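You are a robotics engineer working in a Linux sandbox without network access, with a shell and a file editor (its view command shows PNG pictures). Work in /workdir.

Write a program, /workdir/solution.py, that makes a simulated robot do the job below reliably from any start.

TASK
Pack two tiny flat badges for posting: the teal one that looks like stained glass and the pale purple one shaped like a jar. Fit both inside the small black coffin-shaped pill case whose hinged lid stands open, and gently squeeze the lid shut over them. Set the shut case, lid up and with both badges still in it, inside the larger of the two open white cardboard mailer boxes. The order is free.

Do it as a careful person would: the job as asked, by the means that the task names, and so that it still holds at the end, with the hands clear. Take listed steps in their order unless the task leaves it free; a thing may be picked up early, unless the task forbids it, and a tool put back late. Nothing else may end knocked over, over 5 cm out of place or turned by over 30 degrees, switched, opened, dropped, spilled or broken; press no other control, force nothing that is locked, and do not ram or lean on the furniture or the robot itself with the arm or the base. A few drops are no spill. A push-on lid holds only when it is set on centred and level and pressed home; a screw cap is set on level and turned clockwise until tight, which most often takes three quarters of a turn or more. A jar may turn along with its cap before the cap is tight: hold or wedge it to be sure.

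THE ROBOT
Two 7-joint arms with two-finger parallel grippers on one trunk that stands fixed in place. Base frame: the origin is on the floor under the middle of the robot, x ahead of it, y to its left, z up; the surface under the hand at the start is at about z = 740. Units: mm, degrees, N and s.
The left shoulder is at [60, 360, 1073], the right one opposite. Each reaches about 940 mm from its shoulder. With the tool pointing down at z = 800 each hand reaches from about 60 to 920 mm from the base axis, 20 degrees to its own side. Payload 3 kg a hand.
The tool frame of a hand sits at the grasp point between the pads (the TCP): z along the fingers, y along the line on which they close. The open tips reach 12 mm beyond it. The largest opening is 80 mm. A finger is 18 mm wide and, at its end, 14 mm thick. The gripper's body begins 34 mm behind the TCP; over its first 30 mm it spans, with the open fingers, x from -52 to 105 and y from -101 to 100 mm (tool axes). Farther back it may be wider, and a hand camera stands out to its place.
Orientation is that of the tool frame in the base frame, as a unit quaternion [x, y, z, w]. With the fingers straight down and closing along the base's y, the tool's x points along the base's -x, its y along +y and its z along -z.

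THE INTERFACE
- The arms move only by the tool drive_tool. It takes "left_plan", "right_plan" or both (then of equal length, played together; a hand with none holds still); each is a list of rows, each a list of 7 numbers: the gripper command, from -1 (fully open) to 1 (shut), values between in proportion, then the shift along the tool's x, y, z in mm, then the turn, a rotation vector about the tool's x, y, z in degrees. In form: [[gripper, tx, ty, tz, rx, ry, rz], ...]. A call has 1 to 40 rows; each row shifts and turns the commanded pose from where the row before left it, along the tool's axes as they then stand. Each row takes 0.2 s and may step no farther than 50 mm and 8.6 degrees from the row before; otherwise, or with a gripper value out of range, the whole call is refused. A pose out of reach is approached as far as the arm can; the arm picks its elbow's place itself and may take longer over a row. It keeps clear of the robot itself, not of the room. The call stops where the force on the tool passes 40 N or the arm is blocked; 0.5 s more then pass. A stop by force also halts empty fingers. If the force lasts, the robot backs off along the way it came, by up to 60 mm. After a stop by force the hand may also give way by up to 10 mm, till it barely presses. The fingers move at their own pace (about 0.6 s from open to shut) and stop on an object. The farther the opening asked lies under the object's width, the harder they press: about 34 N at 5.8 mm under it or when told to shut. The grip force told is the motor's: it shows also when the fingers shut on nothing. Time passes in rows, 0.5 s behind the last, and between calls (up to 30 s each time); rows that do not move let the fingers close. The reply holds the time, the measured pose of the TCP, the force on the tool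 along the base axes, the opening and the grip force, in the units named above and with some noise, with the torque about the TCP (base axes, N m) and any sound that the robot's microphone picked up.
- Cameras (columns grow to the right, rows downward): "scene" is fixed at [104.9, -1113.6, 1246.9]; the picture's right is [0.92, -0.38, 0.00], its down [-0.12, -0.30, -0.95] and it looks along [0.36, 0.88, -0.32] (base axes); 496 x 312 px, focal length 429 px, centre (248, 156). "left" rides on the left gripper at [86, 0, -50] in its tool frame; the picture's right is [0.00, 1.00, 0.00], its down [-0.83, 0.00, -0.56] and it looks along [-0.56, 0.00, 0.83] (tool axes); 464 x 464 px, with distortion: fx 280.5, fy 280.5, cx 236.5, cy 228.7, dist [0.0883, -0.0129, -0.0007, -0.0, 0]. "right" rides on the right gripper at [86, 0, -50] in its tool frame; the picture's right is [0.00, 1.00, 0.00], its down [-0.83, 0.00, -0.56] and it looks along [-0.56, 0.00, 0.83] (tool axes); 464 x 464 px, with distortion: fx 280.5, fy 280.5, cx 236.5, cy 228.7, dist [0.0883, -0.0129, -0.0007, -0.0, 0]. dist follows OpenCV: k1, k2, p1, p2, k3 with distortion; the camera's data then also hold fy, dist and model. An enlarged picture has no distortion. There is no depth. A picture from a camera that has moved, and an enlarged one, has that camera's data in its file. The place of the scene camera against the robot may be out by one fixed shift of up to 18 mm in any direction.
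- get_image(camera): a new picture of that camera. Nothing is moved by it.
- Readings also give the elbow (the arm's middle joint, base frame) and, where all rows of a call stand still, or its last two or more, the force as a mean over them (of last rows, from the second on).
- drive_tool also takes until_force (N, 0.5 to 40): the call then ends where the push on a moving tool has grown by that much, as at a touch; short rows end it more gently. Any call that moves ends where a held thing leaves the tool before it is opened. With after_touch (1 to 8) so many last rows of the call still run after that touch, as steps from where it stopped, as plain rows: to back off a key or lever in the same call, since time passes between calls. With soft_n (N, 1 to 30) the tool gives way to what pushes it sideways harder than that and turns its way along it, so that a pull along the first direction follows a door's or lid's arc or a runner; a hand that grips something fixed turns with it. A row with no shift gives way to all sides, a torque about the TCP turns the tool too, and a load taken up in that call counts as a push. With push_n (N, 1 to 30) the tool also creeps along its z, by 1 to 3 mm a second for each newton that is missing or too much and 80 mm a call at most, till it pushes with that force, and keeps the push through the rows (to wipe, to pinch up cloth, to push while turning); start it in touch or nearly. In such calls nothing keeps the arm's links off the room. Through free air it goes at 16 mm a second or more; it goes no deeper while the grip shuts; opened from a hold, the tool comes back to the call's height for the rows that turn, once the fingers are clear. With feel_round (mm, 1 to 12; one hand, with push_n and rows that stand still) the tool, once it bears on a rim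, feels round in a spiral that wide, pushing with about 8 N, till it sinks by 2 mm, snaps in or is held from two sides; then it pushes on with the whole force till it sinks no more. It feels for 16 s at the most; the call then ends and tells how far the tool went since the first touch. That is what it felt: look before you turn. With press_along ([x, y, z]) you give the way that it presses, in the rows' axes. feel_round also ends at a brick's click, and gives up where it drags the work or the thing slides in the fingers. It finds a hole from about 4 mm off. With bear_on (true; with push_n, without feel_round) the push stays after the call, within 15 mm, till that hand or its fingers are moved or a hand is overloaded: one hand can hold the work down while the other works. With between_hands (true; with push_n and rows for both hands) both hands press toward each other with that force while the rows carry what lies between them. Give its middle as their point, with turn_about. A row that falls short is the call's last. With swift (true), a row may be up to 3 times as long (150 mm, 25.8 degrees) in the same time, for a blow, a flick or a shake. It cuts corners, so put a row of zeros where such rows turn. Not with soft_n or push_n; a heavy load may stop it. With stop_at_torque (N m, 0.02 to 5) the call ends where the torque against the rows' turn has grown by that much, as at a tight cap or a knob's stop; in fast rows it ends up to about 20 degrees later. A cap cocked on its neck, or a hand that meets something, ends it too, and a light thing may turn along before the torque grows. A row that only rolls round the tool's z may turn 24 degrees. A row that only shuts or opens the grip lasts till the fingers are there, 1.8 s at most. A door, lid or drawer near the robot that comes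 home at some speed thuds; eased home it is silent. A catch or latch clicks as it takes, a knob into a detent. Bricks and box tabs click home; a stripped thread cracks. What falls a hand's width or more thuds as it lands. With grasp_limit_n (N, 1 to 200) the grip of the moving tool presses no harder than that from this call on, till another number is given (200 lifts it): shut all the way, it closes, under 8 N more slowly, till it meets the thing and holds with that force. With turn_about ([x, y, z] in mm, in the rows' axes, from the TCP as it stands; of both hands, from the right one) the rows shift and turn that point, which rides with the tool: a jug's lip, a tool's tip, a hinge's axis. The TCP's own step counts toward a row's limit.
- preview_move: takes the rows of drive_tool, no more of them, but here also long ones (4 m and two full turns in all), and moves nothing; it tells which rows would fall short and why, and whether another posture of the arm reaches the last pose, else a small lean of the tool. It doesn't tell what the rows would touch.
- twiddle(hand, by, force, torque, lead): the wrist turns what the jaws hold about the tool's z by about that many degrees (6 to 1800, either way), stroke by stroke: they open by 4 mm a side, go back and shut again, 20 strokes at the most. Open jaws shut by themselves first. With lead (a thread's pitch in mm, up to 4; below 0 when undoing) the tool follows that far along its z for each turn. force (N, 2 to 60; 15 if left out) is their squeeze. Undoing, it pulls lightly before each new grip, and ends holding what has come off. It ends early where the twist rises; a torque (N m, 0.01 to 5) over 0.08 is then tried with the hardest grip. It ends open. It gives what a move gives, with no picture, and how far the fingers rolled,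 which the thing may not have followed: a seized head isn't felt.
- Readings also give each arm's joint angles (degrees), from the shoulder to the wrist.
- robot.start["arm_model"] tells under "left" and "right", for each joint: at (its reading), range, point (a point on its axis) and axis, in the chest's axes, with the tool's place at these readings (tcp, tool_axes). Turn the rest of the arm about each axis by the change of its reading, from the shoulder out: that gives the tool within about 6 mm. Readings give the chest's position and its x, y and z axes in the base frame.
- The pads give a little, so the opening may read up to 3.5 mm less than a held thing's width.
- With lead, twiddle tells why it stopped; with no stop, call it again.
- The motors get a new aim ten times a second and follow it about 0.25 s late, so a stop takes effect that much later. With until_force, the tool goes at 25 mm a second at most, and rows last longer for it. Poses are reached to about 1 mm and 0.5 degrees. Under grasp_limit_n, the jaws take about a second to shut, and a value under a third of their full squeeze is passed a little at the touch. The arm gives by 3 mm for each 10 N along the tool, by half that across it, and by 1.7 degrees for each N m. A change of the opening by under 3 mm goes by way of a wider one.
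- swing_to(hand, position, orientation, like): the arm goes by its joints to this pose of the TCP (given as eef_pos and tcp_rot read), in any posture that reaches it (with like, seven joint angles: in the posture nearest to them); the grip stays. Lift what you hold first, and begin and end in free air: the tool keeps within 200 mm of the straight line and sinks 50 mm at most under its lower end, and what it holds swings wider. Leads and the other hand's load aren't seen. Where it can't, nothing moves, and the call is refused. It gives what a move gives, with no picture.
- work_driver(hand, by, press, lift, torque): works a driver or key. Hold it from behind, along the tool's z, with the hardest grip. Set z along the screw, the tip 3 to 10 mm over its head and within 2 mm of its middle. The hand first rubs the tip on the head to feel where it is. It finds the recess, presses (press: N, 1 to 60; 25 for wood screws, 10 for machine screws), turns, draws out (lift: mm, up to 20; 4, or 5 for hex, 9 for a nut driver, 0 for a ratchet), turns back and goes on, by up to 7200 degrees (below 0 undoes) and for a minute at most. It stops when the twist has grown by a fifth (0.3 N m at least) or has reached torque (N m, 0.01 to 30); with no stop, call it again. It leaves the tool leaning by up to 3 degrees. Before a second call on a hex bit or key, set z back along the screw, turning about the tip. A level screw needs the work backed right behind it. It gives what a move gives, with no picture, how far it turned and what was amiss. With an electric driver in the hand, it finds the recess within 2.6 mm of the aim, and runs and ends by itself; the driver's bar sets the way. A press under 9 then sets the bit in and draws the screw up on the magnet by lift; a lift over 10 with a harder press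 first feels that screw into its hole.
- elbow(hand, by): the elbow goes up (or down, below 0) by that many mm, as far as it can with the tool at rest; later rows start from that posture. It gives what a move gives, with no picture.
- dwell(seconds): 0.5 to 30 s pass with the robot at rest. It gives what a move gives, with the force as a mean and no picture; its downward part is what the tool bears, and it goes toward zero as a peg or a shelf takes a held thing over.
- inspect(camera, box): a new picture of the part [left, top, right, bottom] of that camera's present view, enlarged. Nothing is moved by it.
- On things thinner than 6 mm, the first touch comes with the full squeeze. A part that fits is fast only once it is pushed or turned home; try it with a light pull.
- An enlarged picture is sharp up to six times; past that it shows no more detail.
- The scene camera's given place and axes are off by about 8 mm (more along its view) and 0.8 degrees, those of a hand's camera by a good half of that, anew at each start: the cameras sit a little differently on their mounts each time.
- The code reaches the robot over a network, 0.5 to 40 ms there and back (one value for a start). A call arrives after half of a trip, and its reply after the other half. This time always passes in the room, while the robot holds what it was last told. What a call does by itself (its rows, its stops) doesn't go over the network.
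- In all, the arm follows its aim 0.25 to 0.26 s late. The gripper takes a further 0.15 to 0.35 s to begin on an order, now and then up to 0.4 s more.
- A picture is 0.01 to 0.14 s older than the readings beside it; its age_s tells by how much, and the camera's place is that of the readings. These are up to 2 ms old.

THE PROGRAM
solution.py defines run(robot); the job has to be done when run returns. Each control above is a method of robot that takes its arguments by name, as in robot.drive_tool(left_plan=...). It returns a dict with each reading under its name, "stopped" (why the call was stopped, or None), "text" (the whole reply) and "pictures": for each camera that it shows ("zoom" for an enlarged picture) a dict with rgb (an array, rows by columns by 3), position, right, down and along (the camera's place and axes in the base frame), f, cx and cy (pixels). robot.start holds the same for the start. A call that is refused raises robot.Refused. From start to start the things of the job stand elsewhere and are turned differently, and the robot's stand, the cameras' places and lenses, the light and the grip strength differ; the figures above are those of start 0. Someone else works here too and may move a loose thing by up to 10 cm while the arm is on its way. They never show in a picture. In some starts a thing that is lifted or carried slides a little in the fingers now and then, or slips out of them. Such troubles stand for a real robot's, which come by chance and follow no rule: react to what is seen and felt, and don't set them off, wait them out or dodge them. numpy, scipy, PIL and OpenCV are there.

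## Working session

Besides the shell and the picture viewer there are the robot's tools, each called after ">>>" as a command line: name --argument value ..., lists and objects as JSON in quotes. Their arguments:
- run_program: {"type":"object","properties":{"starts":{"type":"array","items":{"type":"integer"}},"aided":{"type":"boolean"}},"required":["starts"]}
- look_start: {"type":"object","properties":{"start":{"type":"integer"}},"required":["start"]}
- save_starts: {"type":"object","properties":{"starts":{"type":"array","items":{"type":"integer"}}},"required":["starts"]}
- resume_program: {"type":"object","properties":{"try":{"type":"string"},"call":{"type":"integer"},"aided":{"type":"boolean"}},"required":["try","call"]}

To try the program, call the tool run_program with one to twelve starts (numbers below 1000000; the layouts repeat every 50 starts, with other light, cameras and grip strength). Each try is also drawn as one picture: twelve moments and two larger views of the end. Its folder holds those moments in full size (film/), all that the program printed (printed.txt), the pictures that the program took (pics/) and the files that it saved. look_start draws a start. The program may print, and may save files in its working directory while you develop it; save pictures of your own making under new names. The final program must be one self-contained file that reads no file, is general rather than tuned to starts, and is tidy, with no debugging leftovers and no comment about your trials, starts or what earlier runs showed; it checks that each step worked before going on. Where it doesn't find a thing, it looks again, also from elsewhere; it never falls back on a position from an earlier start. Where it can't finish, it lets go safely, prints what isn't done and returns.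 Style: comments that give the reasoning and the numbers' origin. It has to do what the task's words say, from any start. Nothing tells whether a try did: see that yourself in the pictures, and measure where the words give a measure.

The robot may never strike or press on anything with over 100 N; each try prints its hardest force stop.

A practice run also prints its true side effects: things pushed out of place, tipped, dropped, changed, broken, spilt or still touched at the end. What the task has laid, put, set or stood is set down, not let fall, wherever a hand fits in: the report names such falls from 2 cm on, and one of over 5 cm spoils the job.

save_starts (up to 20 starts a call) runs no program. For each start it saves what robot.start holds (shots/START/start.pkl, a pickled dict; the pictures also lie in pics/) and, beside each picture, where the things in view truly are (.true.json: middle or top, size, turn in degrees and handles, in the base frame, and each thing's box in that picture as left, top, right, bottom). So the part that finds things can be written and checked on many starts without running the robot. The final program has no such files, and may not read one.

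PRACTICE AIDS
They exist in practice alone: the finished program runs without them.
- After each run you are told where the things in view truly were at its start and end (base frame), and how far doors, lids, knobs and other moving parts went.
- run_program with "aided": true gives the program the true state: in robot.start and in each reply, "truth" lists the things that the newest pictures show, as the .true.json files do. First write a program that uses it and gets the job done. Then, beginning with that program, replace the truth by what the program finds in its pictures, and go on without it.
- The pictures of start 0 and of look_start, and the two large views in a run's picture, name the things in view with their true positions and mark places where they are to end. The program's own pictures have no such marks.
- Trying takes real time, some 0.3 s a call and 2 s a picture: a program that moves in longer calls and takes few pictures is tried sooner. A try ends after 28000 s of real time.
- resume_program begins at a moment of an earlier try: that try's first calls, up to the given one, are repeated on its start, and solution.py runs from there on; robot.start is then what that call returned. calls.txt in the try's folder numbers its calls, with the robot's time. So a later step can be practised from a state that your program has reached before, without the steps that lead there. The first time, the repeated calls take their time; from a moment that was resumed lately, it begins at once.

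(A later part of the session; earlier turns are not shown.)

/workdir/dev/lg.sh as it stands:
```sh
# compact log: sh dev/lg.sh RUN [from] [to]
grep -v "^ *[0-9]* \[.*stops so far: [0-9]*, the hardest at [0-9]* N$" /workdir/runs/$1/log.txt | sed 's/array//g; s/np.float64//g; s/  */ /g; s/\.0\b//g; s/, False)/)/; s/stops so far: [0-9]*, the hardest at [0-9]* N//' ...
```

>>> run_program --starts '[211,171,172,173,174,175,176,177,178,179]' --aided true

```text
start 211: the program ran to its end; ended at 426 s after 269 calls; force stops 0; side effects: none; picture: runs/028_start211/film.png
truly, at the start (base frame, mm): stained glass badge middle [312.0, -340.0, 741.0], turned -115.0 degrees; hinged pill case middle [610.0, 83.0, 748.0], turned -11.0 degrees; pill case lid middle [579.0, 88.0, 772.0], turned to 115.0 degrees (shut 0.0, open 115.0); large white mailer box top [700.0, -211.0, 762.0], turned -132.0 degrees; right dust flap of the large white mailer box middle [637.0, -277.0, 844.0], turned to 125.0 degrees (shut 0.0, open 200.0); lid of the large white mailer box middle [622.0, -140.0, 817.0], turned to 192.4 degrees (shut 0.0, open 205.0); tuck of the large white mailer box middle [578.0, -100.0, 806.0], turned to 86.0 degrees (shut 0.0, open 90.0); large white mailer box middle [700.0, -211.0, 794.0], turned -132.0 degrees; left dust flap of the large white mailer box middle [754.0, -149.0, 848.0], turned to 96.0 degrees (shut 0.0, open 200.0); plush bat middle [677.0, 186.0, 793.0]; gridded measuring board middle [664.0, -185.0, 752.0], turned -85.0 degrees; tuck of the brown mailer box middle [795.0, -384.0, 884.0], turned to 78.0 degrees (shut 0.0, open 90.0); jointed skeleton toy middle [601.0, 325.0, 774.0], turned -90.0 degrees; sealed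 tube of pins middle [586.0, 217.0, 756.0], turned -65.0 degrees; small coffin box lid middle [635.0, -439.0, 772.0], turned -90.0 degrees; skeleton arm middle [600.0, 275.0, 753.0], turned to 0.8 degrees (shut -45.0, open 45.0)
truly, at the end (base frame, mm): hinged pill case middle [703.0, -214.0, 770.0], turned -25.0 degrees; pill case lid middle [703.0, -212.0, 781.0], turned to -0.0 degrees (shut 0.0, open 115.0); coffin box lid middle [409.0, 348.0, 782.0], turned -90.0 degrees; printed zip pouch middle [405.0, 506.0, 756.0], its own corners [[348.0, 591.0, 753.0], [320.0, 430.0, 754.0], [498.0, 401.0, 759.0], [507.0, 633.0, 757.0]], 97% lying open; back long flap of the tall grey carton middle [622.0, 736.0, 976.0], turned to 91.0 degrees (shut 0.0, open 200.0); postage stamp badge middle [500.0, -500.0, 741.0], turned -90.0 degrees; coffin box middle [409.0, 348.0, 759.0], turned -90.0 degrees; cat keychain middle [401.0, -598.0, 742.0], turned -90.0 degrees; skeleton sock middle [417.0, 619.0, 747.0], its own corners [[349.0, 647.0, 741.0], [294.0, 517.0, 738.0], [579.0, 602.0, 747.0], [591.0, 670.0, 742.0]], 100% lying open; key ring middle [454.0, -606.0, 742.0], turned to 0.0 degrees (shut -80.0, open 80.0); skeleton hand on backing card middle [563.0, 515.0, 743.0], turned -90.0 degrees; small coffin box lid middle [635.0, -439.0, 772.0], turned -90.0 degrees; right dust flap of the large white mailer box middle [637.0, -277.0, 843.0], turned to 125.0 degrees (shut 0.0, open 200.0); power key of the postal scale middle [614.0, -545.0, 759.0], slid to -0.0 (shut 0.0, open 2.0); right end flap of the tall grey carton middle [510.0, 836.0, 971.0], turned to 100.0 degrees (shut 0.0, open 200.0); ghost earrings on card middle [385.0, 293.0, 747.0], turned -90.0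 degrees
truly, parts that move: pill case lid turns from 0 (shut) to 115 (open) degrees: 115 at the start, 0 to 115 on the way, -0 at the end; right dust flap of the large white mailer box turns from 0 (shut) to 200 (open) degrees: 125 at the start, 125 to 125 on the way, 125 at the end; lid of the large white mailer box turns from 0 (shut) to 205 (open) degrees: 192.4 at the start, 192.4 to 192.5 on the way, 192.5 at the end; tuck of the large white mailer box turns from 0 (shut) to 90 (open) degrees: 86 at the start, 86 to 86 on the way, 86 at the end; left dust flap of the large white mailer box turns from 0 (shut) to 200 (open) degrees: 96 at the start, 96 to 96 on the way, 96 at the end; tuck of the brown mailer box turns from 0 (shut) to 90 (open) degrees: 78 at the start, 78 to 78 on the way, 78 at the end; skeleton arm turns from -45 (shut) to 45 (open) degrees: 0.8 at the start, 0.8 to 0.8 on the way, 0.8 at the end; skeleton arm turns from -45 (shut) to 45 (open) degrees: 0.8 at the start, 0.8 to 0.8 on the way, 0.8 at the end
Setback: the teal badge is no longer under the hand.
Setback: the left hand did not get to [ 307. -344.  963.].
Setback: the teal badge does not show in the case.
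Done.

start 171: the program ran to its end; ended at 252 s after 152 calls; force stops 0; side effects: none; picture: runs/028_start171/film.png
truly, at the start (base frame, mm): stained glass badge middle [389.0, -111.0, 741.0], turned 75.0 degrees; hinged pill case middle [545.0, 153.0, 748.0], turned -19.0 degrees; pill case lid middle [515.0, 162.0, 772.0], turned to 115.0 degrees (shut 0.0, open 115.0); large white mailer box top [750.0, -111.0, 762.0], turned -132.0 degrees; right dust flap of the large white mailer box middle [687.0, -177.0, 844.0], turned to 125.0 degrees (shut 0.0, open 200.0); lid of the large white mailer box middle [672.0, -40.0, 817.0], turned to 192.4 degrees (shut 0.0, open 205.0); tuck of the large white mailer box middle [628.0, 0.0, 806.0], turned to 86.0 degrees (shut 0.0, open 90.0); left dust flap of the large white mailer box middle [804.0, -49.0, 848.0], turned to 96.0 degrees (shut 0.0, open 200.0); large white mailer box middle [750.0, -111.0, 794.0], turned -132.0 degrees; tuck of the brown mailer box middle [845.0, -284.0, 884.0], turned to 78.0 degrees (shut 0.0, open 90.0); gridded measuring board middle [714.0, -85.0, 752.0], turned -85.0 degrees; pen button middle [529.0, 297.0, 746.0], slid to -0.0 (shut 0.0, open 5.0); sealed tube of pins middle [636.0, 317.0, 756.0], turned -65.0 degrees; plush bat middle [727.0, 286.0, 793.0]; bookmark middle [485.0, 273.0, 745.0], turned -90.0 degrees; skull charm middle [521.0, 334.0, 743.0], turned -90.0 degrees
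truly, at the end (base frame, mm): hinged pill case middle [752.0, -112.0, 770.0], turned -25.0 degrees; pill case lid middle [752.0, -110.0, 781.0], turned to -0.0 degrees (shut 0.0, open 115.0); coffin box lid middle [459.0, 448.0, 782.0], turned -90.0 degrees; coffin box middle [459.0, 448.0, 759.0], turned -90.0 degrees; cat keychain middle [451.0, -498.0, 742.0], turned -90.0 degrees; ghost earrings on card middle [435.0, 393.0, 747.0], turned -90.0 degrees; key ring middle [504.0, -506.0, 742.0], turned to 0.0 degrees (shut -80.0, open 80.0); printed zip pouch middle [455.0, 606.0, 756.0], its own corners [[398.0, 691.0, 753.0], [370.0, 530.0, 754.0], [548.0, 501.0, 759.0], [557.0, 733.0, 757.0]], 97% lying open; sticky note pack middle [460.0, 346.0, 744.0], turned -90.0 degrees; postage stamp badge middle [550.0, -400.0, 741.0], turned -90.0 degrees; potion bottle ornament middle [597.0, 478.0, 748.0], turned -90.0 degrees; skull charm middle [521.0, 334.0, 743.0], turned -90.0 degrees; spider pen middle [456.0, 302.0, 747.0], turned -95.0 degrees; potion bottle ornament middle [603.0, 494.0, 744.0], turned -90.0 degrees; feather page marker middle [451.0, 287.0, 743.0], turned -90.0 degrees; feather page marker middle [452.0, 284.0, 742.0], turned -90.0 degrees
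truly, parts that move: pill case lid turns from 0 (shut) to 115 (open) degrees: 115 at the start, 0 to 115 on the way, -0 at the end; right dust flap of the large white mailer box turns from 0 (shut) to 200 (open) degrees: 125 at the start, 125 to 125 on the way, 125 at the end; lid of the large white mailer box turns from 0 (shut) to 205 (open) degrees: 192.4 at the start, 192.4 to 192.6 on the way, 192.6 at the end; tuck of the large white mailer box turns from 0 (shut) to 90 (open) degrees: 86 at the start, 86 to 86 on the way, 86 at the end; left dust flap of the large white mailer box turns from 0 (shut) to 200 (open) degrees: 96 at the start, 96 to 96 on the way, 96 at the end; tuck of the brown mailer box turns from 0 (shut) to 90 (open) degrees: 78 at the start, 78 to 78 on the way, 78 at the end; pen button slides from 0 (shut) to 5 (open) mm: -0 at the start, -0 to -0 on the way, -0 at the end; skeleton leg turns from -45 (shut) to 45 (open) degrees: 9.3 at the start, -15 to 9.3 on the way, -15 at the end
Done.

start 172: the program ran to its end; ended at 277 s after 177 calls; force stops 0; side effects: none; picture: runs/028_start172/film.png
truly, at the start (base frame, mm): stained glass badge middle [437.0, -8.0, 741.0], turned -162.0 degrees; hinged pill case middle [567.0, 90.0, 748.0], turned -111.0 degrees; pill case lid middle [578.0, 120.0, 772.0], turned to 115.0 degrees (shut 0.0, open 115.0); large white mailer box top [750.0, -161.0, 762.0], turned -132.0 degrees; right dust flap of the large white mailer box middle [687.0, -227.0, 844.0], turned to 125.0 degrees (shut 0.0, open 200.0); lid of the large white mailer box middle [672.0, -90.0, 817.0], turned to 192.4 degrees (shut 0.0, open 205.0); tuck of the large white mailer box middle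 [628.0, -50.0, 806.0], turned to 86.0 degrees (shut 0.0, open 90.0); pen button middle [529.0, 247.0, 746.0], slid to -0.0 (shut 0.0, open 5.0); sealed tube of pins middle [636.0, 267.0, 756.0], turned -65.0 degrees; bookmark middle [485.0, 223.0, 745.0], turned -90.0 degrees; plush bat middle [727.0, 236.0, 793.0]; skull charm middle [521.0, 284.0, 743.0], turned -90.0 degrees; spider pen middle [456.0, 252.0, 747.0], turned -95.0 degrees; left dust flap of the large white mailer box middle [804.0, -99.0, 848.0], turned to 96.0 degrees (shut 0.0, open 200.0); skeleton leg middle [592.0, 336.0, 753.0], turned to 9.3 degrees (shut -45.0, open 45.0); zombie charm middle [537.0, 314.0, 741.0], turned -90.0 degrees
truly, at the end (base frame, mm): hinged pill case middle [748.0, -160.0, 770.0], turned 150.0 degrees; pill case lid middle [748.0, -161.0, 781.0], turned to -0.0 degrees (shut 0.0, open 115.0); coffin box lid middle [459.0, 398.0, 782.0], turned -90.0 degrees; printed zip pouch middle [455.0, 556.0, 756.0], its own corners [[398.0, 641.0, 753.0], [370.0, 480.0, 754.0], [548.0, 451.0, 759.0], [557.0, 683.0, 757.0]], 97% lying open; coffin box middle [459.0, 398.0, 759.0], turned -90.0 degrees; cat keychain middle [451.0, -548.0, 742.0], turned -90.0 degrees; key ring middle [504.0, -556.0, 742.0], turned to 0.0 degrees (shut -80.0, open 80.0); ghost earrings on card middle [435.0, 343.0, 747.0], turned -90.0 degrees; postage stamp badge middle [550.0, -450.0, 741.0], turned -90.0 degrees; rag doll charm middle [542.0, 353.0, 747.0], turned -90.0 degrees; potion bottle ornament middle [597.0, 428.0, 748.0], turned -90.0 degrees; potion bottle ornament middle [603.0, 444.0, 744.0], turned -90.0 degrees; sticky note pack middle [460.0, 296.0, 744.0], turned -90.0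 degrees; skeleton leg middle [588.0, 361.0, 754.0], turned to -15.0 degrees (shut -45.0, open 45.0); potion bottle ornament middle [635.0, 432.0, 746.0], turned -90.0 degrees; skeleton hand on backing card middle [613.0, 564.0, 743.0], turned -90.0 degrees
truly, parts that move: pill case lid turns from 0 (shut) to 115 (open) degrees: 115 at the start, 0 to 115 on the way, -0 at the end; right dust flap of the large white mailer box turns from 0 (shut) to 200 (open) degrees: 125 at the start, 125 to 125 on the way, 125 at the end; lid of the large white mailer box turns from 0 (shut) to 205 (open) degrees: 192.4 at the start, 192.4 to 192.4 on the way, 192.4 at the end; tuck of the large white mailer box turns from 0 (shut) to 90 (open) degrees: 86 at the start, 86 to 86 on the way, 86 at the end; pen button slides from 0 (shut) to 5 (open) mm: -0 at the start, -0 to -0 on the way, -0 at the end; left dust flap of the large white mailer box turns from 0 (shut) to 200 (open) degrees: 96 at the start, 96 to 96 on the way, 96 at the end; skeleton leg turns from -45 (shut) to 45 (open) degrees: 9.3 at the start, -15 to 9.3 on the way, -15 at the end; skeleton leg turns from -45 (shut) to 45 (open) degrees: 9.3 at the start, 9.3 to 9.3 on the way, 9.3 at the end
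Done.

start 173: the program ran to its end; ended at 266 s after 159 calls; force stops 0; side effects: none; picture: runs/028_start173/film.png
truly, at the start (base frame, mm): stained glass badge middle [413.0, -250.0, 741.0], turned 12.0 degrees; hinged pill case middle [637.0, 132.0, 748.0], turned 80.0 degrees; skull jar badge middle [437.0, -52.0, 741.0], turned 122.0 degrees; pill case lid middle [632.0, 101.0, 772.0], turned to 115.0 degrees (shut 0.0, open 115.0); large white mailer box top [800.0, -161.0, 762.0], turned -132.0 degrees; right dust flap of the large white mailer box middle [737.0, -227.0, 844.0], turned to 125.0 degrees (shut 0.0, open 200.0); lid of the large white mailer box middle [722.0, -90.0, 817.0], turned to 192.4 degrees (shut 0.0, open 205.0); heart box lid middle [470.0, 81.0, 786.0], turned -90.0 degrees; small coffin box lid middle [735.0, -389.0, 772.0], turned -90.0 degrees; tuck of the large white mailer box middle [678.0, -50.0, 806.0], turned to 86.0 degrees (shut 0.0, open 90.0); tuck of the brown mailer box middle [895.0, -334.0, 884.0], turned to 78.0 degrees (shut 0.0, open 90.0); bookmark middle [535.0, 223.0, 745.0], turned -90.0 degrees; spider pen middle [506.0, 252.0, 747.0], turned -95.0 degrees; key ring middle [498.0, 190.0, 742.0], turned to -0.1 degrees (shut -80.0, open 80.0); pen button middle [579.0, 247.0, 746.0], slid to -0.0 (shut 0.0, open 5.0); feather page marker middle [501.0, 237.0, 743.0], turned -90.0 degrees
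truly, at the end (base frame, mm): hinged pill case middle [807.0, -159.0, 770.0], turned -27.0 degrees; pill case lid middle [807.0, -157.0, 781.0], turned to -0.0 degrees (shut 0.0, open 115.0); coffin box lid middle [509.0, 398.0, 782.0], turned -90.0 degrees; printed zip pouch middle [505.0, 556.0, 756.0], its own corners [[448.0, 641.0, 753.0], [420.0, 480.0, 754.0], [598.0, 451.0, 759.0], [607.0, 683.0, 757.0]], 97% lying open; coffin box middle [509.0, 398.0, 759.0], turned -90.0 degrees; cat keychain middle [501.0, -548.0, 742.0], turned -90.0 degrees; ghost earrings on card middle [485.0, 343.0, 747.0], turned -90.0 degrees; key ring middle [554.0, -556.0, 742.0], turned to 0.0 degrees (shut -80.0, open 80.0); postage stamp badge middle [600.0, -450.0, 741.0], turned -90.0 degrees; sticky note pack middle [510.0, 296.0, 744.0], turned -90.0 degrees; skeleton sock middle [517.0, 669.0, 747.0], its own corners [[449.0, 697.0, 741.0], [394.0, 567.0, 738.0], [679.0, 652.0, 747.0], [691.0, 720.0, 742.0]], 100% lying open; spider pen middle [506.0, 252.0, 747.0], turned -95.0 degrees; feather page marker middle [501.0, 237.0, 743.0], turned -90.0 degrees; skeleton hand on backing card middle [663.0, 564.0, 743.0], turned -90.0 degrees; skeleton sock middle [529.0, 727.0, 741.0], its own corners [[437.0, 767.0, 742.0], [382.0, 650.0, 708.0], [696.0, 680.0, 746.0], [708.0, 769.0, 743.0]], 100% lying open; power key of the postal scale middle [714.0, -495.0, 759.0], slid to -0.0 (shut 0.0, open 2.0)
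truly, parts that move: pill case lid turns from 0 (shut) to 115 (open) degrees: 115 at the start, -0 to 115 on the way, -0 at the end; right dust flap of the large white mailer box turns from 0 (shut) to 200 (open) degrees: 125 at the start, 125 to 125 on the way, 125 at the end; lid of the large white mailer box turns from 0 (shut) to 205 (open) degrees: 192.4 at the start, 192.4 to 192.5 on the way, 192.5 at the end; tuck of the large white mailer box turns from 0 (shut) to 90 (open) degrees: 86 at the start, 86 to 86 on the way, 86 at the end; tuck of the brown mailer box turns from 0 (shut) to 90 (open) degrees: 78 at the start, 78 to 78 on the way, 78 at the end; key ring turns from -80 (shut) to 80 (open) degrees: -0.1 at the start, -0.1 to 0 on the way, 0 at the end; pen button slides from 0 (shut) to 5 (open) mm: -0 at the start, -0 to -0 on the way, -0 at the end; skeleton leg turns from -45 (shut) to 45 (open) degrees: -15 at the start, -15 to 9.3 on the way, -15 at the end
Setback: the jar badge is no longer under the hand.
Done.

start 174: the program ran to its end; ended at 336 s after 197 calls; force stops 0; side effects: none; picture: runs/028_start174/film.png
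truly, at the start (base frame, mm): stained glass badge middle [381.0, -220.0, 741.0], turned 122.0 degrees; hinged pill case middle [607.0, 124.0, 748.0], turned 76.0 degrees; skull jar badge middle [545.0, 75.0, 741.0], turned -85.0 degrees; pill case lid middle [600.0, 93.0, 772.0], turned to 115.0 degrees (shut 0.0, open 115.0); large white mailer box top [750.0, -161.0, 762.0], turned -132.0 degrees; right dust flap of the large white mailer box middle [687.0, -227.0, 844.0], turned to 125.0 degrees (shut 0.0, open 200.0); lid of the large white mailer box middle [672.0, -90.0, 817.0], turned to 192.4 degrees (shut 0.0, open 205.0); tuck of the large white mailer box middle [628.0, -50.0, 806.0], turned to 86.0 degrees (shut 0.0, open 90.0); jointed skeleton toy middle [651.0, 375.0, 774.0], turned -90.0 degrees; skeleton leg middle [588.0, 361.0, 754.0], turned to -15.0 degrees (shut -45.0, open 45.0); skeleton leg middle [592.0, 336.0, 753.0], turned to 9.3 degrees (shut -45.0, open 45.0); skeleton arm middle [647.0, 401.0, 756.0], turned to 0.0 degrees (shut -45.0, open 45.0); skeleton arm middle [650.0, 325.0, 753.0], turned to 0.8 degrees (shut -45.0, open 45.0); coffin box lid middle [459.0, 398.0, 782.0], turned -90.0 degrees; sealed tube of pins middle [636.0, 267.0, 756.0], turned -65.0 degrees; rag doll charm middle [542.0, 353.0, 747.0], turned -90.0 degrees
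truly, at the end (base frame, mm): stained glass badge middle [762.0, -153.0, 766.0], turned 150.0 degrees; hinged pill case middle [758.0, -158.0, 770.0], turned -28.0 degrees; skull jar badge middle [764.0, -153.0, 769.0], turned 164.0 degrees; pill case lid middle [758.0, -156.0, 781.0], turned to -0.0 degrees (shut 0.0, open 115.0); coffin box lid middle [459.0, 398.0, 782.0], turned -90.0 degrees; printed zip pouch middle [455.0, 556.0, 756.0], its own corners [[398.0, 641.0, 753.0], [370.0, 480.0, 754.0], [548.0, 451.0, 759.0], [557.0, 683.0, 757.0]], 97% lying open; coffin box middle [459.0, 398.0, 759.0], turned -90.0 degrees; cat keychain middle [451.0, -548.0, 742.0], turned -90.0 degrees; key ring middle [504.0, -556.0, 742.0], turned to 0.0 degrees (shut -80.0, open 80.0); ghost earrings on card middle [435.0, 343.0, 747.0], turned -90.0 degrees; postage stamp badge middle [550.0, -450.0, 741.0], turned -90.0 degrees; rag doll charm middle [542.0, 353.0, 747.0], turned -90.0 degrees; potion bottle ornament middle [597.0, 428.0, 748.0], turned -90.0 degrees; sticky note pack middle [460.0, 296.0, 744.0], turned -90.0 degrees; skeleton sock middle [467.0, 669.0, 747.0], its own corners [[399.0, 697.0, 741.0], [344.0, 567.0, 738.0], [629.0, 652.0, 747.0], [641.0, 720.0, 742.0]], 100% lying open; skeleton hand on backing card middle [613.0, 564.0, 743.0], turned -90.0 degrees
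truly, parts that move: pill case lid turns from 0 (shut) to 115 (open) degrees: 115 at the start, -0 to 115 on the way, -0 at the end; right dust flap of the large white mailer box turns from 0 (shut) to 200 (open) degrees: 125 at the start, 125 to 125 on the way, 125 at the end; lid of the large white mailer box turns from 0 (shut) to 205 (open) degrees: 192.4 at the start, 192.4 to 192.5 on the way, 192.5 at the end; tuck of the large white mailer box turns from 0 (shut) to 90 (open) degrees: 86 at the start, 86 to 86 on the way, 86 at the end; skeleton leg turns from -45 (shut) to 45 (open) degrees: -15 at the start, -15 to -15 on the way, -15 at the end; skeleton leg turns from -45 (shut) to 45 (open) degrees: 9.3 at the start, 9.3 to 9.3 on the way, 9.3 at the end; skeleton arm turns from -45 (shut) to 45 (open) degrees: 0 at the start, 0 to 0 on the way, 0 at the end; skeleton arm turns from -45 (shut) to 45 (open) degrees: 0.8 at the start, 0.8 to 0.8 on the way, 0.8 at the end
Setback: the jar badge has slid in the fingers.
Done.

start 175: the program ran to its end; ended at 467 s after 328 calls; force stops 0; side effects: hinged pill case was let fall 4 cm into its place; picture: runs/028_start175/film.png
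truly, at the start (base frame, mm): stained glass badge middle [465.0, -393.0, 741.0], turned -132.0 degrees; hinged pill case middle [607.0, 129.0, 748.0], turned 129.0 degrees; skull jar badge middle [350.0, -107.0, 741.0], turned -152.0 degrees; pill case lid middle [627.0, 105.0, 772.0], turned to 115.0 degrees (shut 0.0, open 115.0); large white mailer box top [700.0, -160.0, 762.0], turned -132.0 degrees; right dust flap of the large white mailer box middle [637.0, -227.0, 844.0], turned to 125.0 degrees (shut 0.0, open 200.0); lid of the large white mailer box middle [622.0, -90.0, 817.0], turned to 192.4 degrees (shut 0.0, open 205.0); tuck of the large white mailer box middle [578.0, -49.0, 806.0], turned to 86.0 degrees (shut 0.0, open 90.0); pen button middle [479.0, 247.0, 746.0], slid to -0.0 (shut 0.0, open 5.0); bookmark middle [435.0, 223.0, 745.0], turned -90.0 degrees; heart box lid middle [370.0, 81.0, 786.0], turned -90.0 degrees; spider pen middle [406.0, 252.0, 747.0], turned -95.0 degrees; skull charm middle [471.0, 285.0, 743.0], turned -90.0 degrees; small coffin box lid middle [635.0, -389.0, 772.0], turned -90.0 degrees; sealed tube of pins middle [585.0, 267.0, 756.0], turned -65.0 degrees; key ring middle [398.0, 190.0, 742.0], turned to -0.1 degrees (shut -80.0, open 80.0)
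truly, at the end (base frame, mm): hinged pill case middle [609.0, 99.0, 748.0], turned 124.0 degrees; pill case lid middle [608.0, 97.0, 759.0], turned to -0.0 degrees (shut 0.0, open 115.0); coffin box lid middle [409.0, 398.0, 782.0], turned -90.0 degrees; printed zip pouch middle [404.0, 556.0, 756.0], its own corners [[348.0, 641.0, 753.0], [320.0, 480.0, 754.0], [498.0, 451.0, 759.0], [507.0, 683.0, 757.0]], 97% lying open; coffin box middle [409.0, 398.0, 759.0], turned -90.0 degrees; cat keychain middle [401.0, -548.0, 742.0], turned -90.0 degrees; key ring middle [455.0, -556.0, 742.0], turned to 0.0 degrees (shut -80.0, open 80.0); postage stamp badge middle [500.0, -450.0, 741.0], turned -90.0 degrees; potion bottle ornament middle [547.0, 428.0, 748.0], turned -90.0 degrees; ghost earrings on card middle [385.0, 343.0, 747.0], turned -90.0 degrees; potion bottle ornament middle [552.0, 444.0, 744.0], turned -90.0 degrees; rag doll charm middle [492.0, 353.0, 747.0], turned -90.0 degrees; skeleton leg middle [538.0, 361.0, 754.0], turned to -15.0 degrees (shut -45.0, open 45.0); potion bottle ornament middle [585.0, 432.0, 746.0], turned -90.0 degrees; skeleton hand on backing card middle [563.0, 565.0, 743.0], turned -90.0 degrees; power key of the postal scale middle [614.0, -495.0, 759.0], slid to -0.0 (shut 0.0, open 2.0)
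truly, parts that move: pill case lid turns from 0 (shut) to 115 (open) degrees: 115 at the start, 0 to 115 on the way, -0 at the end; right dust flap of the large white mailer box turns from 0 (shut) to 200 (open) degrees: 125 at the start, 125 to 125 on the way, 125 at the end; lid of the large white mailer box turns from 0 (shut) to 205 (open) degrees: 192.4 at the start, 192.4 to 192.4 on the way, 192.4 at the end; tuck of the large white mailer box turns from 0 (shut) to 90 (open) degrees: 86 at the start, 86 to 86 on the way, 86 at the end; pen button slides from 0 (shut) to 5 (open) mm: -0 at the start, -0 to -0 on the way, -0 at the end; key ring turns from -80 (shut) to 80 (open) degrees: -0.1 at the start, -0.1 to 0 on the way, 0 at the end; skeleton leg turns from -45 (shut) to 45 (open) degrees: -15 at the start, -15 to 9.3 on the way, -15 at the end; power key of the postal scale slides from 0 (shut) to 2 (open) mm: -0 at the start, -0 to -0 on the way, -0 at the end
Setback: the pill case slipped out of the fingers.
Setback: no hand has room at the pill case.
Setback: no hand has room at the pill case.
Setback: no hand has room at the pill case.
Setback: no hand has room at the pill case.
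Not done: the case is not in the mailer.

start 176: the program ran to its end; ended at 239 s after 148 calls; force stops 0; side effects: none; picture: runs/028_start176/film.png
truly, at the start (base frame, mm): hinged pill case middle [637.0, 112.0, 748.0], turned -176.0 degrees; skull jar badge middle [543.0, 117.0, 741.0], turned 2.0 degrees; pill case lid middle [668.0, 115.0, 772.0], turned to 115.0 degrees (shut 0.0, open 115.0); large white mailer box top [750.0, -161.0, 762.0], turned -132.0 degrees; right dust flap of the large white mailer box middle [687.0, -227.0, 844.0], turned to 125.0 degrees (shut 0.0, open 200.0); pen button middle [529.0, 247.0, 746.0], slid to -0.0 (shut 0.0, open 5.0); bookmark middle [485.0, 223.0, 745.0], turned -90.0 degrees; spider pen middle [456.0, 252.0, 747.0], turned -95.0 degrees; skull charm middle [521.0, 284.0, 743.0], turned -90.0 degrees; heart box lid middle [420.0, 81.0, 786.0], turned -90.0 degrees; lid of the large white mailer box middle [672.0, -90.0, 817.0], turned to 192.4 degrees (shut 0.0, open 205.0); sticky note pack middle [460.0, 296.0, 744.0], turned -90.0 degrees; coffin box lid middle [459.0, 398.0, 782.0], turned -90.0 degrees; feather page marker middle [451.0, 237.0, 743.0], turned -90.0 degrees; key ring middle [448.0, 190.0, 742.0], turned to -0.1 degrees (shut -80.0, open 80.0); feather page marker middle [454.0, 229.0, 741.0], turned -90.0 degrees
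truly, at the end (base frame, mm): hinged pill case middle [753.0, -151.0, 770.0], turned 154.0 degrees; skull jar badge middle [751.0, -156.0, 769.0], turned 165.0 degrees; pill case lid middle [754.0, -153.0, 781.0], turned to -0.0 degrees (shut 0.0, open 115.0); coffin box lid middle [459.0, 398.0, 782.0], turned -90.0 degrees; printed zip pouch middle [455.0, 556.0, 756.0], its own corners [[398.0, 641.0, 753.0], [370.0, 480.0, 754.0], [548.0, 451.0, 759.0], [557.0, 683.0, 757.0]], 97% lying open; coffin box middle [459.0, 398.0, 759.0], turned -90.0 degrees; cat keychain middle [451.0, -548.0, 742.0], turned -90.0 degrees; key ring middle [504.0, -556.0, 742.0], turned to 0.0 degrees (shut -80.0, open 80.0); ghost earrings on card middle [435.0, 343.0, 747.0], turned -90.0 degrees; postage stamp badge middle [550.0, -450.0, 741.0], turned -90.0 degrees; rag doll charm middle [542.0, 353.0, 747.0], turned -90.0 degrees; potion bottle ornament middle [597.0, 428.0, 748.0], turned -90.0 degrees; potion bottle ornament middle [603.0, 444.0, 744.0], turned -90.0 degrees; sticky note pack middle [460.0, 296.0, 744.0], turned -90.0 degrees; skeleton leg middle [588.0, 361.0, 754.0], turned to -15.0 degrees (shut -45.0, open 45.0); potion bottle ornament middle [635.0, 432.0, 746.0], turned -90.0 degrees
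truly, parts that move: pill case lid turns from 0 (shut) to 115 (open) degrees: 115 at the start, 0 to 115 on the way, -0 at the end; right dust flap of the large white mailer box turns from 0 (shut) to 200 (open) degrees: 125 at the start, 125 to 125 on the way, 125 at the end; pen button slides from 0 (shut) to 5 (open) mm: -0 at the start, -0 to -0 on the way, -0 at the end; lid of the large white mailer box turns from 0 (shut) to 205 (open) degrees: 192.4 at the start, 192.4 to 192.4 on the way, 192.4 at the end; key ring turns from -80 (shut) to 80 (open) degrees: -0.1 at the start, -0.1 to 0 on the way, 0 at the end; skeleton leg turns from -45 (shut) to 45 (open) degrees: -15 at the start, -15 to 9.3 on the way, -15 at the end; tuck of the large white mailer box turns from 0 (shut) to 90 (open) degrees: 86 at the start, 86 to 86 on the way, 86 at the end; key ring turns from -80 (shut) to 80 (open) degrees: 0 at the start, 0 to 0 on the way, 0 at the end
Done.

start 177: the program ran to its end; ended at 266 s after 165 calls; force stops 0; side effects: none; picture: runs/028_start177/film.png
truly, at the start (base frame, mm): stained glass badge middle [448.0, -360.0, 741.0], turned -70.0 degrees; hinged pill case middle [607.0, 193.0, 748.0], turned -55.0 degrees; skull jar badge middle [369.0, -59.0, 741.0], turned 63.0 degrees; pill case lid middle [589.0, 218.0, 772.0], turned to 115.0 degrees (shut 0.0, open 115.0); large white mailer box top [700.0, -111.0, 762.0], turned -132.0 degrees; right dust flap of the large white mailer box middle [637.0, -177.0, 844.0], turned to 125.0 degrees (shut 0.0, open 200.0); tuck of the brown mailer box middle [795.0, -284.0, 884.0], turned to 78.0 degrees (shut 0.0, open 90.0); lid of the large white mailer box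 middle [622.0, -40.0, 817.0], turned to 192.4 degrees (shut 0.0, open 205.0); left dust flap of the large white mailer box middle [754.0, -49.0, 848.0], turned to 96.0 degrees (shut 0.0, open 200.0); heart box lid middle [370.0, 131.0, 786.0], turned -90.0 degrees; bookmark middle [435.0, 273.0, 745.0], turned -90.0 degrees; large white mailer box middle [700.0, -111.0, 794.0], turned -132.0 degrees; pen button middle [479.0, 297.0, 746.0], slid to -0.0 (shut 0.0, open 5.0); key ring middle [398.0, 240.0, 742.0], turned to -0.1 degrees (shut -80.0, open 80.0); spider pen middle [406.0, 302.0, 747.0], turned -95.0 degrees; tuck of the large white mailer box middle [578.0, 0.0, 806.0], turned to 86.0 degrees (shut 0.0, open 90.0)
truly, at the end (base frame, mm): hinged pill case middle [706.0, -112.0, 770.0], turned -24.0 degrees; pill case lid middle [706.0, -110.0, 781.0], turned to -0.0 degrees (shut 0.0, open 115.0); coffin box lid middle [409.0, 448.0, 782.0], turned -90.0 degrees; coffin box middle [409.0, 448.0, 759.0], turned -90.0 degrees; cat keychain middle [401.0, -498.0, 742.0], turned -90.0 degrees; key ring middle [454.0, -506.0, 742.0], turned to 0.0 degrees (shut -80.0, open 80.0); ghost earrings on card middle [385.0, 393.0, 747.0], turned -90.0 degrees; printed zip pouch middle [405.0, 606.0, 756.0], its own corners [[348.0, 691.0, 753.0], [320.0, 530.0, 754.0], [498.0, 501.0, 759.0], [507.0, 733.0, 757.0]], 97% lying open; rag doll charm middle [492.0, 403.0, 747.0], turned -90.0 degrees; skeleton leg middle [538.0, 411.0, 754.0], turned to -15.0 degrees (shut -45.0, open 45.0); potion bottle ornament middle [547.0, 478.0, 748.0], turned -90.0 degrees; postage stamp badge middle [500.0, -400.0, 741.0], turned -90.0 degrees; potion bottle ornament middle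 [553.0, 494.0, 744.0], turned -90.0 degrees; sticky note pack middle [410.0, 346.0, 744.0], turned -90.0 degrees; skeleton leg middle [542.0, 386.0, 753.0], turned to 9.3 degrees (shut -45.0, open 45.0); potion bottle ornament middle [585.0, 482.0, 746.0], turned -90.0 degrees
truly, parts that move: pill case lid turns from 0 (shut) to 115 (open) degrees: 115 at the start, 0 to 115 on the way, -0 at the end; right dust flap of the large white mailer box turns from 0 (shut) to 200 (open) degrees: 125 at the start, 125 to 125 on the way, 125 at the end; tuck of the brown mailer box turns from 0 (shut) to 90 (open) degrees: 78 at the start, 78 to 78 on the way, 78 at the end; lid of the large white mailer box turns from 0 (shut) to 205 (open) degrees: 192.4 at the start, 192.4 to 192.5 on the way, 192.5 at the end; left dust flap of the large white mailer box turns from 0 (shut) to 200 (open) degrees: 96 at the start, 96 to 96 on the way, 96 at the end; pen button slides from 0 (shut) to 5 (open) mm: -0 at the start, -0 to -0 on the way, -0 at the end; key ring turns from -80 (shut) to 80 (open) degrees: -0.1 at the start, -0.1 to 0 on the way, 0 at the end; tuck of the large white mailer box turns from 0 (shut) to 90 (open) degrees: 86 at the start, 86 to 86 on the way, 86 at the end
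Setback: the pill case is no longer under the hand.
Done.

start 178: the program ran to its end; ended at 259 s after 164 calls; force stops 0; side effects: none; picture: runs/028_start178/film.png
truly, at the start (base frame, mm): stained glass badge middle [416.0, -202.0, 741.0], turned -20.0 degrees; hinged pill case middle [566.0, 131.0, 748.0], turned -167.0 degrees; skull jar badge middle [432.0, -116.0, 741.0], turned 9.0 degrees; pill case lid middle [596.0, 139.0, 772.0], turned to 115.0 degrees (shut 0.0, open 115.0); large white mailer box top [750.0, -161.0, 762.0], turned -132.0 degrees; right dust flap of the large white mailer box middle [687.0, -227.0, 844.0], turned to 125.0 degrees (shut 0.0, open 200.0); lid of the large white mailer box middle [672.0, -90.0, 817.0], turned to 192.4 degrees (shut 0.0, open 205.0); tuck of the large white mailer box middle [628.0, -50.0, 806.0], turned to 86.0 degrees (shut 0.0, open 90.0); large white mailer box middle [750.0, -161.0, 794.0], turned -132.0 degrees; small coffin box lid middle [685.0, -389.0, 772.0], turned -90.0 degrees; gridded measuring board middle [714.0, -135.0, 752.0], turned -85.0 degrees; left dust flap of the large white mailer box middle [804.0, -99.0, 848.0], turned to 96.0 degrees (shut 0.0, open 200.0); small coffin box middle [685.0, -389.0, 755.0], turned -90.0 degrees; steel rod middle [599.0, -2.0, 744.0], turned -90.0 degrees; postage stamp badge middle [550.0, -450.0, 741.0], turned -90.0 degrees; tuck of the brown mailer box middle [845.0, -334.0, 884.0], turned to 78.0 degrees (shut 0.0, open 90.0)
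truly, at the end (base frame, mm): hinged pill case middle [756.0, -162.0, 770.0], turned -26.0 degrees; skull jar badge middle [761.0, -148.0, 769.0], turned 168.0 degrees; pill case lid middle [756.0, -160.0, 781.0], turned to -0.0 degrees (shut 0.0, open 115.0); coffin box lid middle [459.0, 398.0, 782.0], turned -90.0 degrees; printed zip pouch middle [455.0, 556.0, 756.0], its own corners [[398.0, 641.0, 753.0], [370.0, 480.0, 754.0], [548.0, 451.0, 759.0], [557.0, 683.0, 757.0]], 97% lying open; coffin box middle [459.0, 398.0, 759.0], turned -90.0 degrees; cat keychain middle [451.0, -548.0, 742.0], turned -90.0 degrees; key ring middle [504.0, -556.0, 742.0], turned to 0.0 degrees (shut -80.0, open 80.0); ghost earrings on card middle [435.0, 343.0, 747.0], turned -90.0 degrees; postage stamp badge middle [550.0, -450.0, 741.0], turned -90.0 degrees; rag doll charm middle [542.0, 353.0, 747.0], turned -90.0 degrees; potion bottle ornament middle [597.0, 428.0, 748.0], turned -90.0 degrees; potion bottle ornament middle [603.0, 444.0, 744.0], turned -90.0 degrees; sticky note pack middle [460.0, 296.0, 744.0], turned -90.0 degrees; skeleton leg middle [588.0, 361.0, 754.0], turned to -15.0 degrees (shut -45.0, open 45.0); potion bottle ornament middle [635.0, 432.0, 746.0], turned -90.0 degrees
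truly, parts that move: pill case lid turns from 0 (shut) to 115 (open) degrees: 115 at the start, -0 to 115 on the way, -0 at the end; right dust flap of the large white mailer box turns from 0 (shut) to 200 (open) degrees: 125 at the start, 125 to 125 on the way, 125 at the end; lid of the large white mailer box turns from 0 (shut) to 205 (open) degrees: 192.4 at the start, 192.4 to 192.4 on the way, 192.4 at the end; tuck of the large white mailer box turns from 0 (shut) to 90 (open) degrees: 86 at the start, 86 to 86 on the way, 86 at the end; left dust flap of the large white mailer box turns from 0 (shut) to 200 (open) degrees: 96 at the start, 96 to 96 on the way, 96 at the end; tuck of the brown mailer box turns from 0 (shut) to 90 (open) degrees: 78 at the start, 78 to 78 on the way, 78 at the end; pen button slides from 0 (shut) to 5 (open) mm: -0 at the start, -0 to -0 on the way, -0 at the end; skeleton leg turns from -45 (shut) to 45 (open) degrees: 9.3 at the start, -15 to 9.3 on the way, -15 at the end
Setback: the jar badge is no longer under the hand.
Done.

start 179: the program ran to its end; ended at 1008 s after 819 calls; force stops 0; side effects: none; picture: runs/028_start179/film.png
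truly, at the start (base frame, mm): stained glass badge middle [343.0, -90.0, 741.0], turned -10.0 degrees; hinged pill case middle [612.0, 113.0, 748.0], turned -103.0 degrees; skull jar badge middle [511.0, 99.0, 741.0], turned -120.0 degrees; pill case lid middle [618.0, 144.0, 772.0], turned to 115.0 degrees (shut 0.0, open 115.0); large white mailer box top [700.0, -161.0, 762.0], turned -132.0 degrees; right dust flap of the large white mailer box middle [637.0, -227.0, 844.0], turned to 125.0 degrees (shut 0.0, open 200.0); left dust flap of the large white mailer box middle [754.0, -99.0, 848.0], turned to 96.0 degrees (shut 0.0, open 200.0); lid of the large white mailer box middle [622.0, -90.0, 817.0], turned to 192.4 degrees (shut 0.0, open 205.0); large white mailer box middle [700.0, -161.0, 794.0], turned -132.0 degrees; tuck of the brown mailer box middle [795.0, -334.0, 884.0], turned to 78.0 degrees (shut 0.0, open 90.0); tuck of the large white mailer box middle [578.0, -50.0, 806.0], turned to 86.0 degrees (shut 0.0, open 90.0); gridded measuring board middle [664.0, -135.0, 752.0], turned -85.0 degrees; lid of the brown mailer box middle [795.0, -344.0, 834.0], turned to 104.0 degrees (shut 0.0, open 205.0); plush bat middle [677.0, 236.0, 793.0]; right dust flap of the brown mailer box middle [728.0, -396.0, 810.0], turned to 96.0 degrees (shut 0.0, open 200.0); jointed skeleton toy middle [601.0, 375.0, 774.0], turned -90.0 degrees
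truly, at the end (base frame, mm): stained glass badge middle [343.0, -90.0, 741.0], turned -10.0 degrees; hinged pill case middle [602.0, 108.0, 748.0], turned -104.0 degrees; skull jar badge middle [549.0, 32.0, 741.0], turned -115.0 degrees; pill case lid middle [609.0, 138.0, 772.0], turned to 115.0 degrees (shut 0.0, open 115.0); coffin box lid middle [409.0, 398.0, 782.0], turned -90.0 degrees; cat keychain middle [401.0, -548.0, 742.0], turned -90.0 degrees; key ring middle [454.0, -556.0, 742.0], turned to 0.0 degrees (shut -80.0, open 80.0); postage stamp badge middle [500.0, -450.0, 741.0], turned -90.0 degrees; ghost earrings on card middle [385.0, 343.0, 747.0], turned -90.0 degrees; rag doll charm middle [492.0, 353.0, 747.0], turned -90.0 degrees; skeleton leg middle [538.0, 361.0, 754.0], turned to -15.0 degrees (shut -45.0, open 45.0); skeleton arm middle [597.0, 401.0, 756.0], turned to 0.0 degrees (shut -45.0, open 45.0); power key of the postal scale middle [614.0, -495.0, 759.0], slid to -0.0 (shut 0.0, open 2.0); skeleton leg middle [542.0, 336.0, 753.0], turned to 9.3 degrees (shut -45.0, open 45.0); jointed skeleton toy middle [601.0, 375.0, 774.0], turned -90.0 degrees; sticky note pack middle [410.0, 296.0, 744.0], turned -90.0 degrees
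truly, parts that move: pill case lid turns from 0 (shut) to 115 (open) degrees: 115 at the start, 115 to 115 on the way, 115 at the end; right dust flap of the large white mailer box turns from 0 (shut) to 200 (open) degrees: 125 at the start, 125 to 125 on the way, 125 at the end; left dust flap of the large white mailer box turns from 0 (shut) to 200 (open) degrees: 96 at the start, 96 to 96 on the way, 96 at the end; lid of the large white mailer box turns from 0 (shut) to 205 (open) degrees: 192.4 at the start, 192.4 to 192.4 on the way, 192.4 at the end; tuck of the brown mailer box turns from 0 (shut) to 90 (open) degrees: 78 at the start, 78 to 78 on the way, 78 at the end; tuck of the large white mailer box turns from 0 (shut) to 90 (open) degrees: 86 at the start, 86 to 86 on the way, 86 at the end; lid of the brown mailer box turns from 0 (shut) to 205 (open) degrees: 104 at the start, 104 to 104 on the way, 104 at the end; right dust flap of the brown mailer box turns from 0 (shut) to 200 (open) degrees: 96 at the start, 96 to 96 on the way, 96 at the end
Not done: the teal badge is not in the case; the jar badge is not in the case; the lid is not shut; the case is not in the mailer.
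```

```bash
cd /workdir; sh dev/lg.sh 028_start175 | grep -v level | tail -42; echo ======; sh dev/lg.sh 028_start179 1 70 | grep -v level
```

```text
 77 [348.3, -107.8, 752.5] 38.4 stopped in row 12 (rig..touch
 grip [ 348.2 -107.9 752.4] 16
#81 lay_badge right
 way right 0 0 0 26 8
 84 sight pill case [607.3 128. 740. 122.4 115. ] 0.9 ([607, 129, 748], 129, 0, 115)
 slid -0.5
 88 [603.5, 126, 758.3] 16 stopped in row 17 (rig..touch
 92 sight pill case [607.3 128.2 740. 122.3 115. ] 0.9 ([607, 129, 748], 129, 0, 115)
 lies_in True ([602, 127, 747], -39, 0)
#92 squeeze_lid
 way right -85 0 25 80 38
 95 sight pill case [607.6 127.9 740. 122.3 115. ] 0.91 ([607, 129, 748], 129, 0, 115)
 106 [590.7, 129.7, 766.4] 33.7 heard: click
 110 sight pill case [609.7 128. 740. 123.3 0. ] 0.83 ([609, 129, 748], 130, 0, 0)
#110 lift_case
 way right 81 0 0 58 6
 113 sight pill case [609.5 128.1 740. 123.3 0. ] 0.68 ([609, 129, 748], 130, 0, 0)
 grip [607.3 123.3 761.8] 40.2
#120 stow_case right
 121 [617.2, 92.5, 867.7] 1.1 stopped in row 7 (right hand): the held thing left the tool; the commanded pose is now the measured one
 !! the pill case slipped out of the fingers
#121 look_round pill case
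 in box False ([609, 99, 748], 124, 0, -0)
 in box False ([609, 99, 748], 124, 0, -0)
 in box False ([609, 99, 748], 124, 0, -0)
 132 sight pill case [611.2 97.3 740. 114.3 0. ] 0.7 ([609, 99, 748], 124, 0, -0)
#132 lift_case
 !! no hand has room at the pill case
#132 survey
 [610.4 98.2 740. 117.7 0. ] {} [ 699.8 -159.3 760.5 47.7]
#180 lift_case
 !! no hand has room at the pill case
#180 survey
 [610. 98.4 740. 117.6 0. ] {} [ 700.3 -159.2 760.5 47.8]
#228 lift_case
 !! no hand has room at the pill case
#228 survey
 [610.5 98.2 740. 117.8 0. ] {} [ 700.3 -160.2 760.2 47.7]
#276 lift_case
 !! no hand has room at the pill case
#276 survey
 [610.5 98.3 740. 117.7 0. ] {} [ 699.9 -159.4 760.9 47.7]
======
#0 survey
 [612.5 114.3 740. 249.9 115. ] {'teal badge': ([343.1, -89.3, 740. , -12.6]), 'jar badge': ([511.1, 98.4, 740. , 47.5])} [ 700.6 -160.1 761.1 47.7]
 drag None
 drag None
 drag ('left', 0, 0, 0, 80, (([596.5, 114.3, 740. , 249.9, 115. ]), ([580.5, 114.3, 740. , 249.9, 115. ])))
#48 slide_case left
 51 sight pill case [612.2 114.4 740. 250.1 115. ] 0.88 ([612, 113, 748], -103, 0, 115)
 61 sight pill case [602.4 109. 740. 248.9 115. ] 0.84 ([603, 108, 748], -104, 0, 115)
 drag None
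 drag None
 drag ('left', 0, 0, 0, 80, (([590.4, 113. , 740. , 248.9, 115. ]), ([578.4, 117. , 740. , 248.9, 115. ])))
#61 slide_case left
 64 sight pill case [602.8 109.1 740. 249.1 115. ] 0.86 ([603, 108, 748], -104, 0, 115)
 74 sight pill case [602.8 108.7 740. 248.8 115. ] 0.89 ([603, 108, 748], -104, 0, 115)
 drag None
 drag None
 drag ('left', 0, 0, 0, 80, (([590.8, 112.7, 740. , 248.8, 115. ]), ([578.8, 116.7, 740. , 248.8, 115. ])))
#74 slide_case left
 77 sight pill case [602.7 109.3 740. 249.1 115. ] 0.86 ([603, 108, 748], -104, 0, 115)
 87 sight pill case [602.6 109. 740. 249. 115. ] 0.88 ([603, 108, 748], -104, 0, 115)
 drag None
 drag None
 drag ('left', 0, 0, 0, 80, (([590.6, 113. , 740. , 249. , 115. ]), ([578.6, 117. , 740. , 249. , 115. ])))
#87 slide_case left
 90 sight pill case [602.4 109.1 740. 248.9 115. ] 0.88 ([603, 108, 748], -104, 0, 115)
 100 sight pill case [602.8 108.8 740. 248.9 115. ] 0.91 ([603, 108, 748], -104, 0, 115)
 drag None
 drag None
 drag ('left', 0, 0, 0, 80, (([590.8, 112.8, 740. , 248.9, 115. ]), ([578.8, 116.8, 740. , 248.9, 115. ])))
#100 slide_case left
 103 sight pill case [602.9 109. 740. 248.9 115. ] 0.89 ([603, 108, 748], -104, 0, 115)
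 113 sight pill case [602.6 108.7 740. 248.9 115. ] 0.87 ([603, 108, 748], -104, 0, 115)
 drag None
 drag None
 drag ('left', 0, 0, 0, 80, (([590.6, 112.7, 740. , 248.9, 115. ]), ([578.6, 116.7, 740. , 248.9, 115. ])))
#113 slide_case left
 116 sight pill case [602.9 109.1 740. 249.1 115. ] 0.88 ([603, 108, 748], -104, 0, 115)
 126 sight pill case [602.8 108.8 740. 248.9 115. ] 0.91 ([603, 108, 748], -104, 0, 115)
 drag None
 drag None
 drag ('left', 0, 0, 0, 80, (([590.8, 112.8, 740. , 248.9, 115. ]), ([578.8, 116.8, 740. , 248.9, 115. ])))
#126 slide_case left
 129 sight pill case [602.8 109.2 740. 249. 115. ] 0.88 ([603, 108, 748], -104, 0, 115)
 139 sight pill case [602.8 108.8 740. 248.8 115. ] 0.9 ([603, 108, 748], -104, 0, 115)
 drag None
 drag None
 drag ('left', 0, 0, 0, 80, (([590.8, 112.8, 740. , 248.8, 115. ]), ([578.8, 116.8, 740. , 248.8, 115. ])))
#139 slide_case left
 142 sight pill case [602.5 109.3 740. 249.1 115. ] 0.86 ([603, 108, 748], -104, 0, 115)
 152 sight pill case [602.7 108.7 740. 248.7 115. ] 0.91 ([603, 108, 748], -104, 0, 115)
 drag None
 drag None
```

```bash
cd /workdir; sh dev/lg.sh 028_start211 1 50; grep -h level runs/028_start17[1-3]/log.txt | cut -c1-60
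```

```text
#0 survey
 level left 1 [-2.2 3.2 -2.4]
 level right 1 [ 3.3 -7.5 -9.5]
 [609.1 83.3 740. 342.3 115. ] {'teal badge': None, 'jar badge': ([ 338.6, -182.5, 740. , -3.5])} [ 700.7 -210.9 760. 47.7]
#48 survey
 level left 2 [-2.2 3.4 -2.9]
 level right 2 [ 3.3 -7.5 -9.6]
 [608.8 83.7 740. 342.2 115. ] {'teal badge': ([ 310.4, -340. , 740. , 58. ]), 'jar badge': ([ 338.4, -182.3, 740. , -9.6])} [ 700.4 -210.7 760.5 47.9]
 drag None
 drag None
 drag ('right', 150, 0, 0, 80, (([592.8, 79.7, 740. , 342.2, 115. ]), ([576.8, 75.7, 740. , 342.2, 115. ])))
#96 slide_case right
 level right 3 [ 3.3 -7.5 -9.5]
 99 sight pill case [607.9 81.9 740. 342.2 115. ] 0.91 ([610, 83, 748], -11, 0, 115)
 level right 4 [ 3.3 -7.5 -9.3]
 109 sight pill case [583.4 82.3 740. 358. 115. ] 0.8 ([585, 84, 748], 5, 0, 115)
#109 pick_badge teal badge right
 112 sight teal badge [ 310. -341.2 740. 58. ] ([312, -340, 741], -115, 0)
 !! the teal badge is no longer under the hand
#114 look_round teal badge
 117 [309.5, -312.2, 966.5] 79.9 left hand out of reach, approached as far as the arm can: row 22 (row 22: the arm would meet the other arm; short by 32 mm and 5 degrees)
 !! the left hand did not get to [ 307. -344. 963.]
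#117 survey
 level left 3 [-2.2 3.4 -3. ]
 level right 5 [ 3.3 -7.5 -9.6]
 [584.4 83.5 740. -1.9 115. ] {'teal badge': ([ 326.2, -389.3, 740. , 71.9]), 'jar badge': ([ 338.4, -182.3, 740. , -6.4])} [ 700.1 -210.4 760.9 47.7]
#165 pick_badge teal badge left
 168 sight teal badge [ 325.5 -385.8 740. 71.9] ([325, -390, 741], -110, 0)
 way 180 -5 38
 172 [325.1, -385, 752.9] 38.2 stopped in row 14 (lef..touch
 grip [ 325. -384.9 753. ] 18.8
#176 lay_badge left
 way left 180 0 0 26 19
 level left 3 [-2.2 3.4 -3. ]
 179 sight pill case [584.5 83.9 740. -1.6 115. ] 0.68 ([585, 84, 748], 5, 0, 115)
 slid -0.5
 183 [584.3, 89, 756] 18.8 stopped in row 23 (lef..touch
 level left 4 [-2.2 3.4 -3.1]
 187 sight pill case [584.1 83.8 740. -1.3 115. ] 0.71 ([585, 84, 748], 5, 0, 115)
 lies_in False ([579, 89, 744], -175, 0)
 !! the teal badge does not show in the case
#187 look_round teal badge
 lies_in True ([579, 89, 744], -175, 0)
#196 pick_badge jar badge right
 201 sight jar badge [ 336.6 -181.7 740. -6.4] ([338, -182, 741], -177, 0)
 way 0 0 38
 205 [336.1, -181.6, 752.5] 38.3 stopped in row 13 (rig..touch
 grip [ 336.1 -181.5 752.5] 16
#209 lay_badge right
 way right 180 0 0 26 21
   level left 1 [-1.  -4.9 -9.6]
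   level right 1 [ -0.   -1.5 -13.7]
   level right 2 [ -0.1  -1.8 -12.5]
   level right 3 [ -0.1  -1.9 -12. ]
   level right 4 [ -0.1  -2.  -12. ]
   level right 5 [ -0.1  -2.  -11.8]
   level right 6 [ -0.1  -2.  -11.7]
   level right 7 [ -0.1  -2.1 -11.5]
   level left 2 [-1.  -5.1 -8.8]
   level left 1 [-0.2 -3.2 12.4]
   level right 1 [ 4.8  1.8 -3.4]
   level right 2 [ 4.8  1.8 -3.2]
   level right 3 [ 4.8  2.  -4.2]
   level right 4 [ 4.8  2.  -3.9]
   level right 5 [ 4.8  1.9 -3.8]
   level right 6 [ 4.8  1.9 -3.6]
   level right 7 [ 4.8  1.9 -3.5]
   level right 8 [ 4.8  1.8 -3.5]
   level right 9 [ 4.8  1.8 -3.4]
   level right 10 [ 4.8  1.9 -3.6]
   level left 1 [-4.8  1.6 -0.1]
   level right 1 [ 2.1 -0.7  1.4]
   level right 2 [ 2.1 -0.9  1.9]
   level right 3 [ 2.1 -0.9  2. ]
   level right 4 [ 2.1 -0.9  2.1]
   level right 5 [ 2.1 -0.9  2.2]
   level left 2 [-4.8  1.6  0. ]
```

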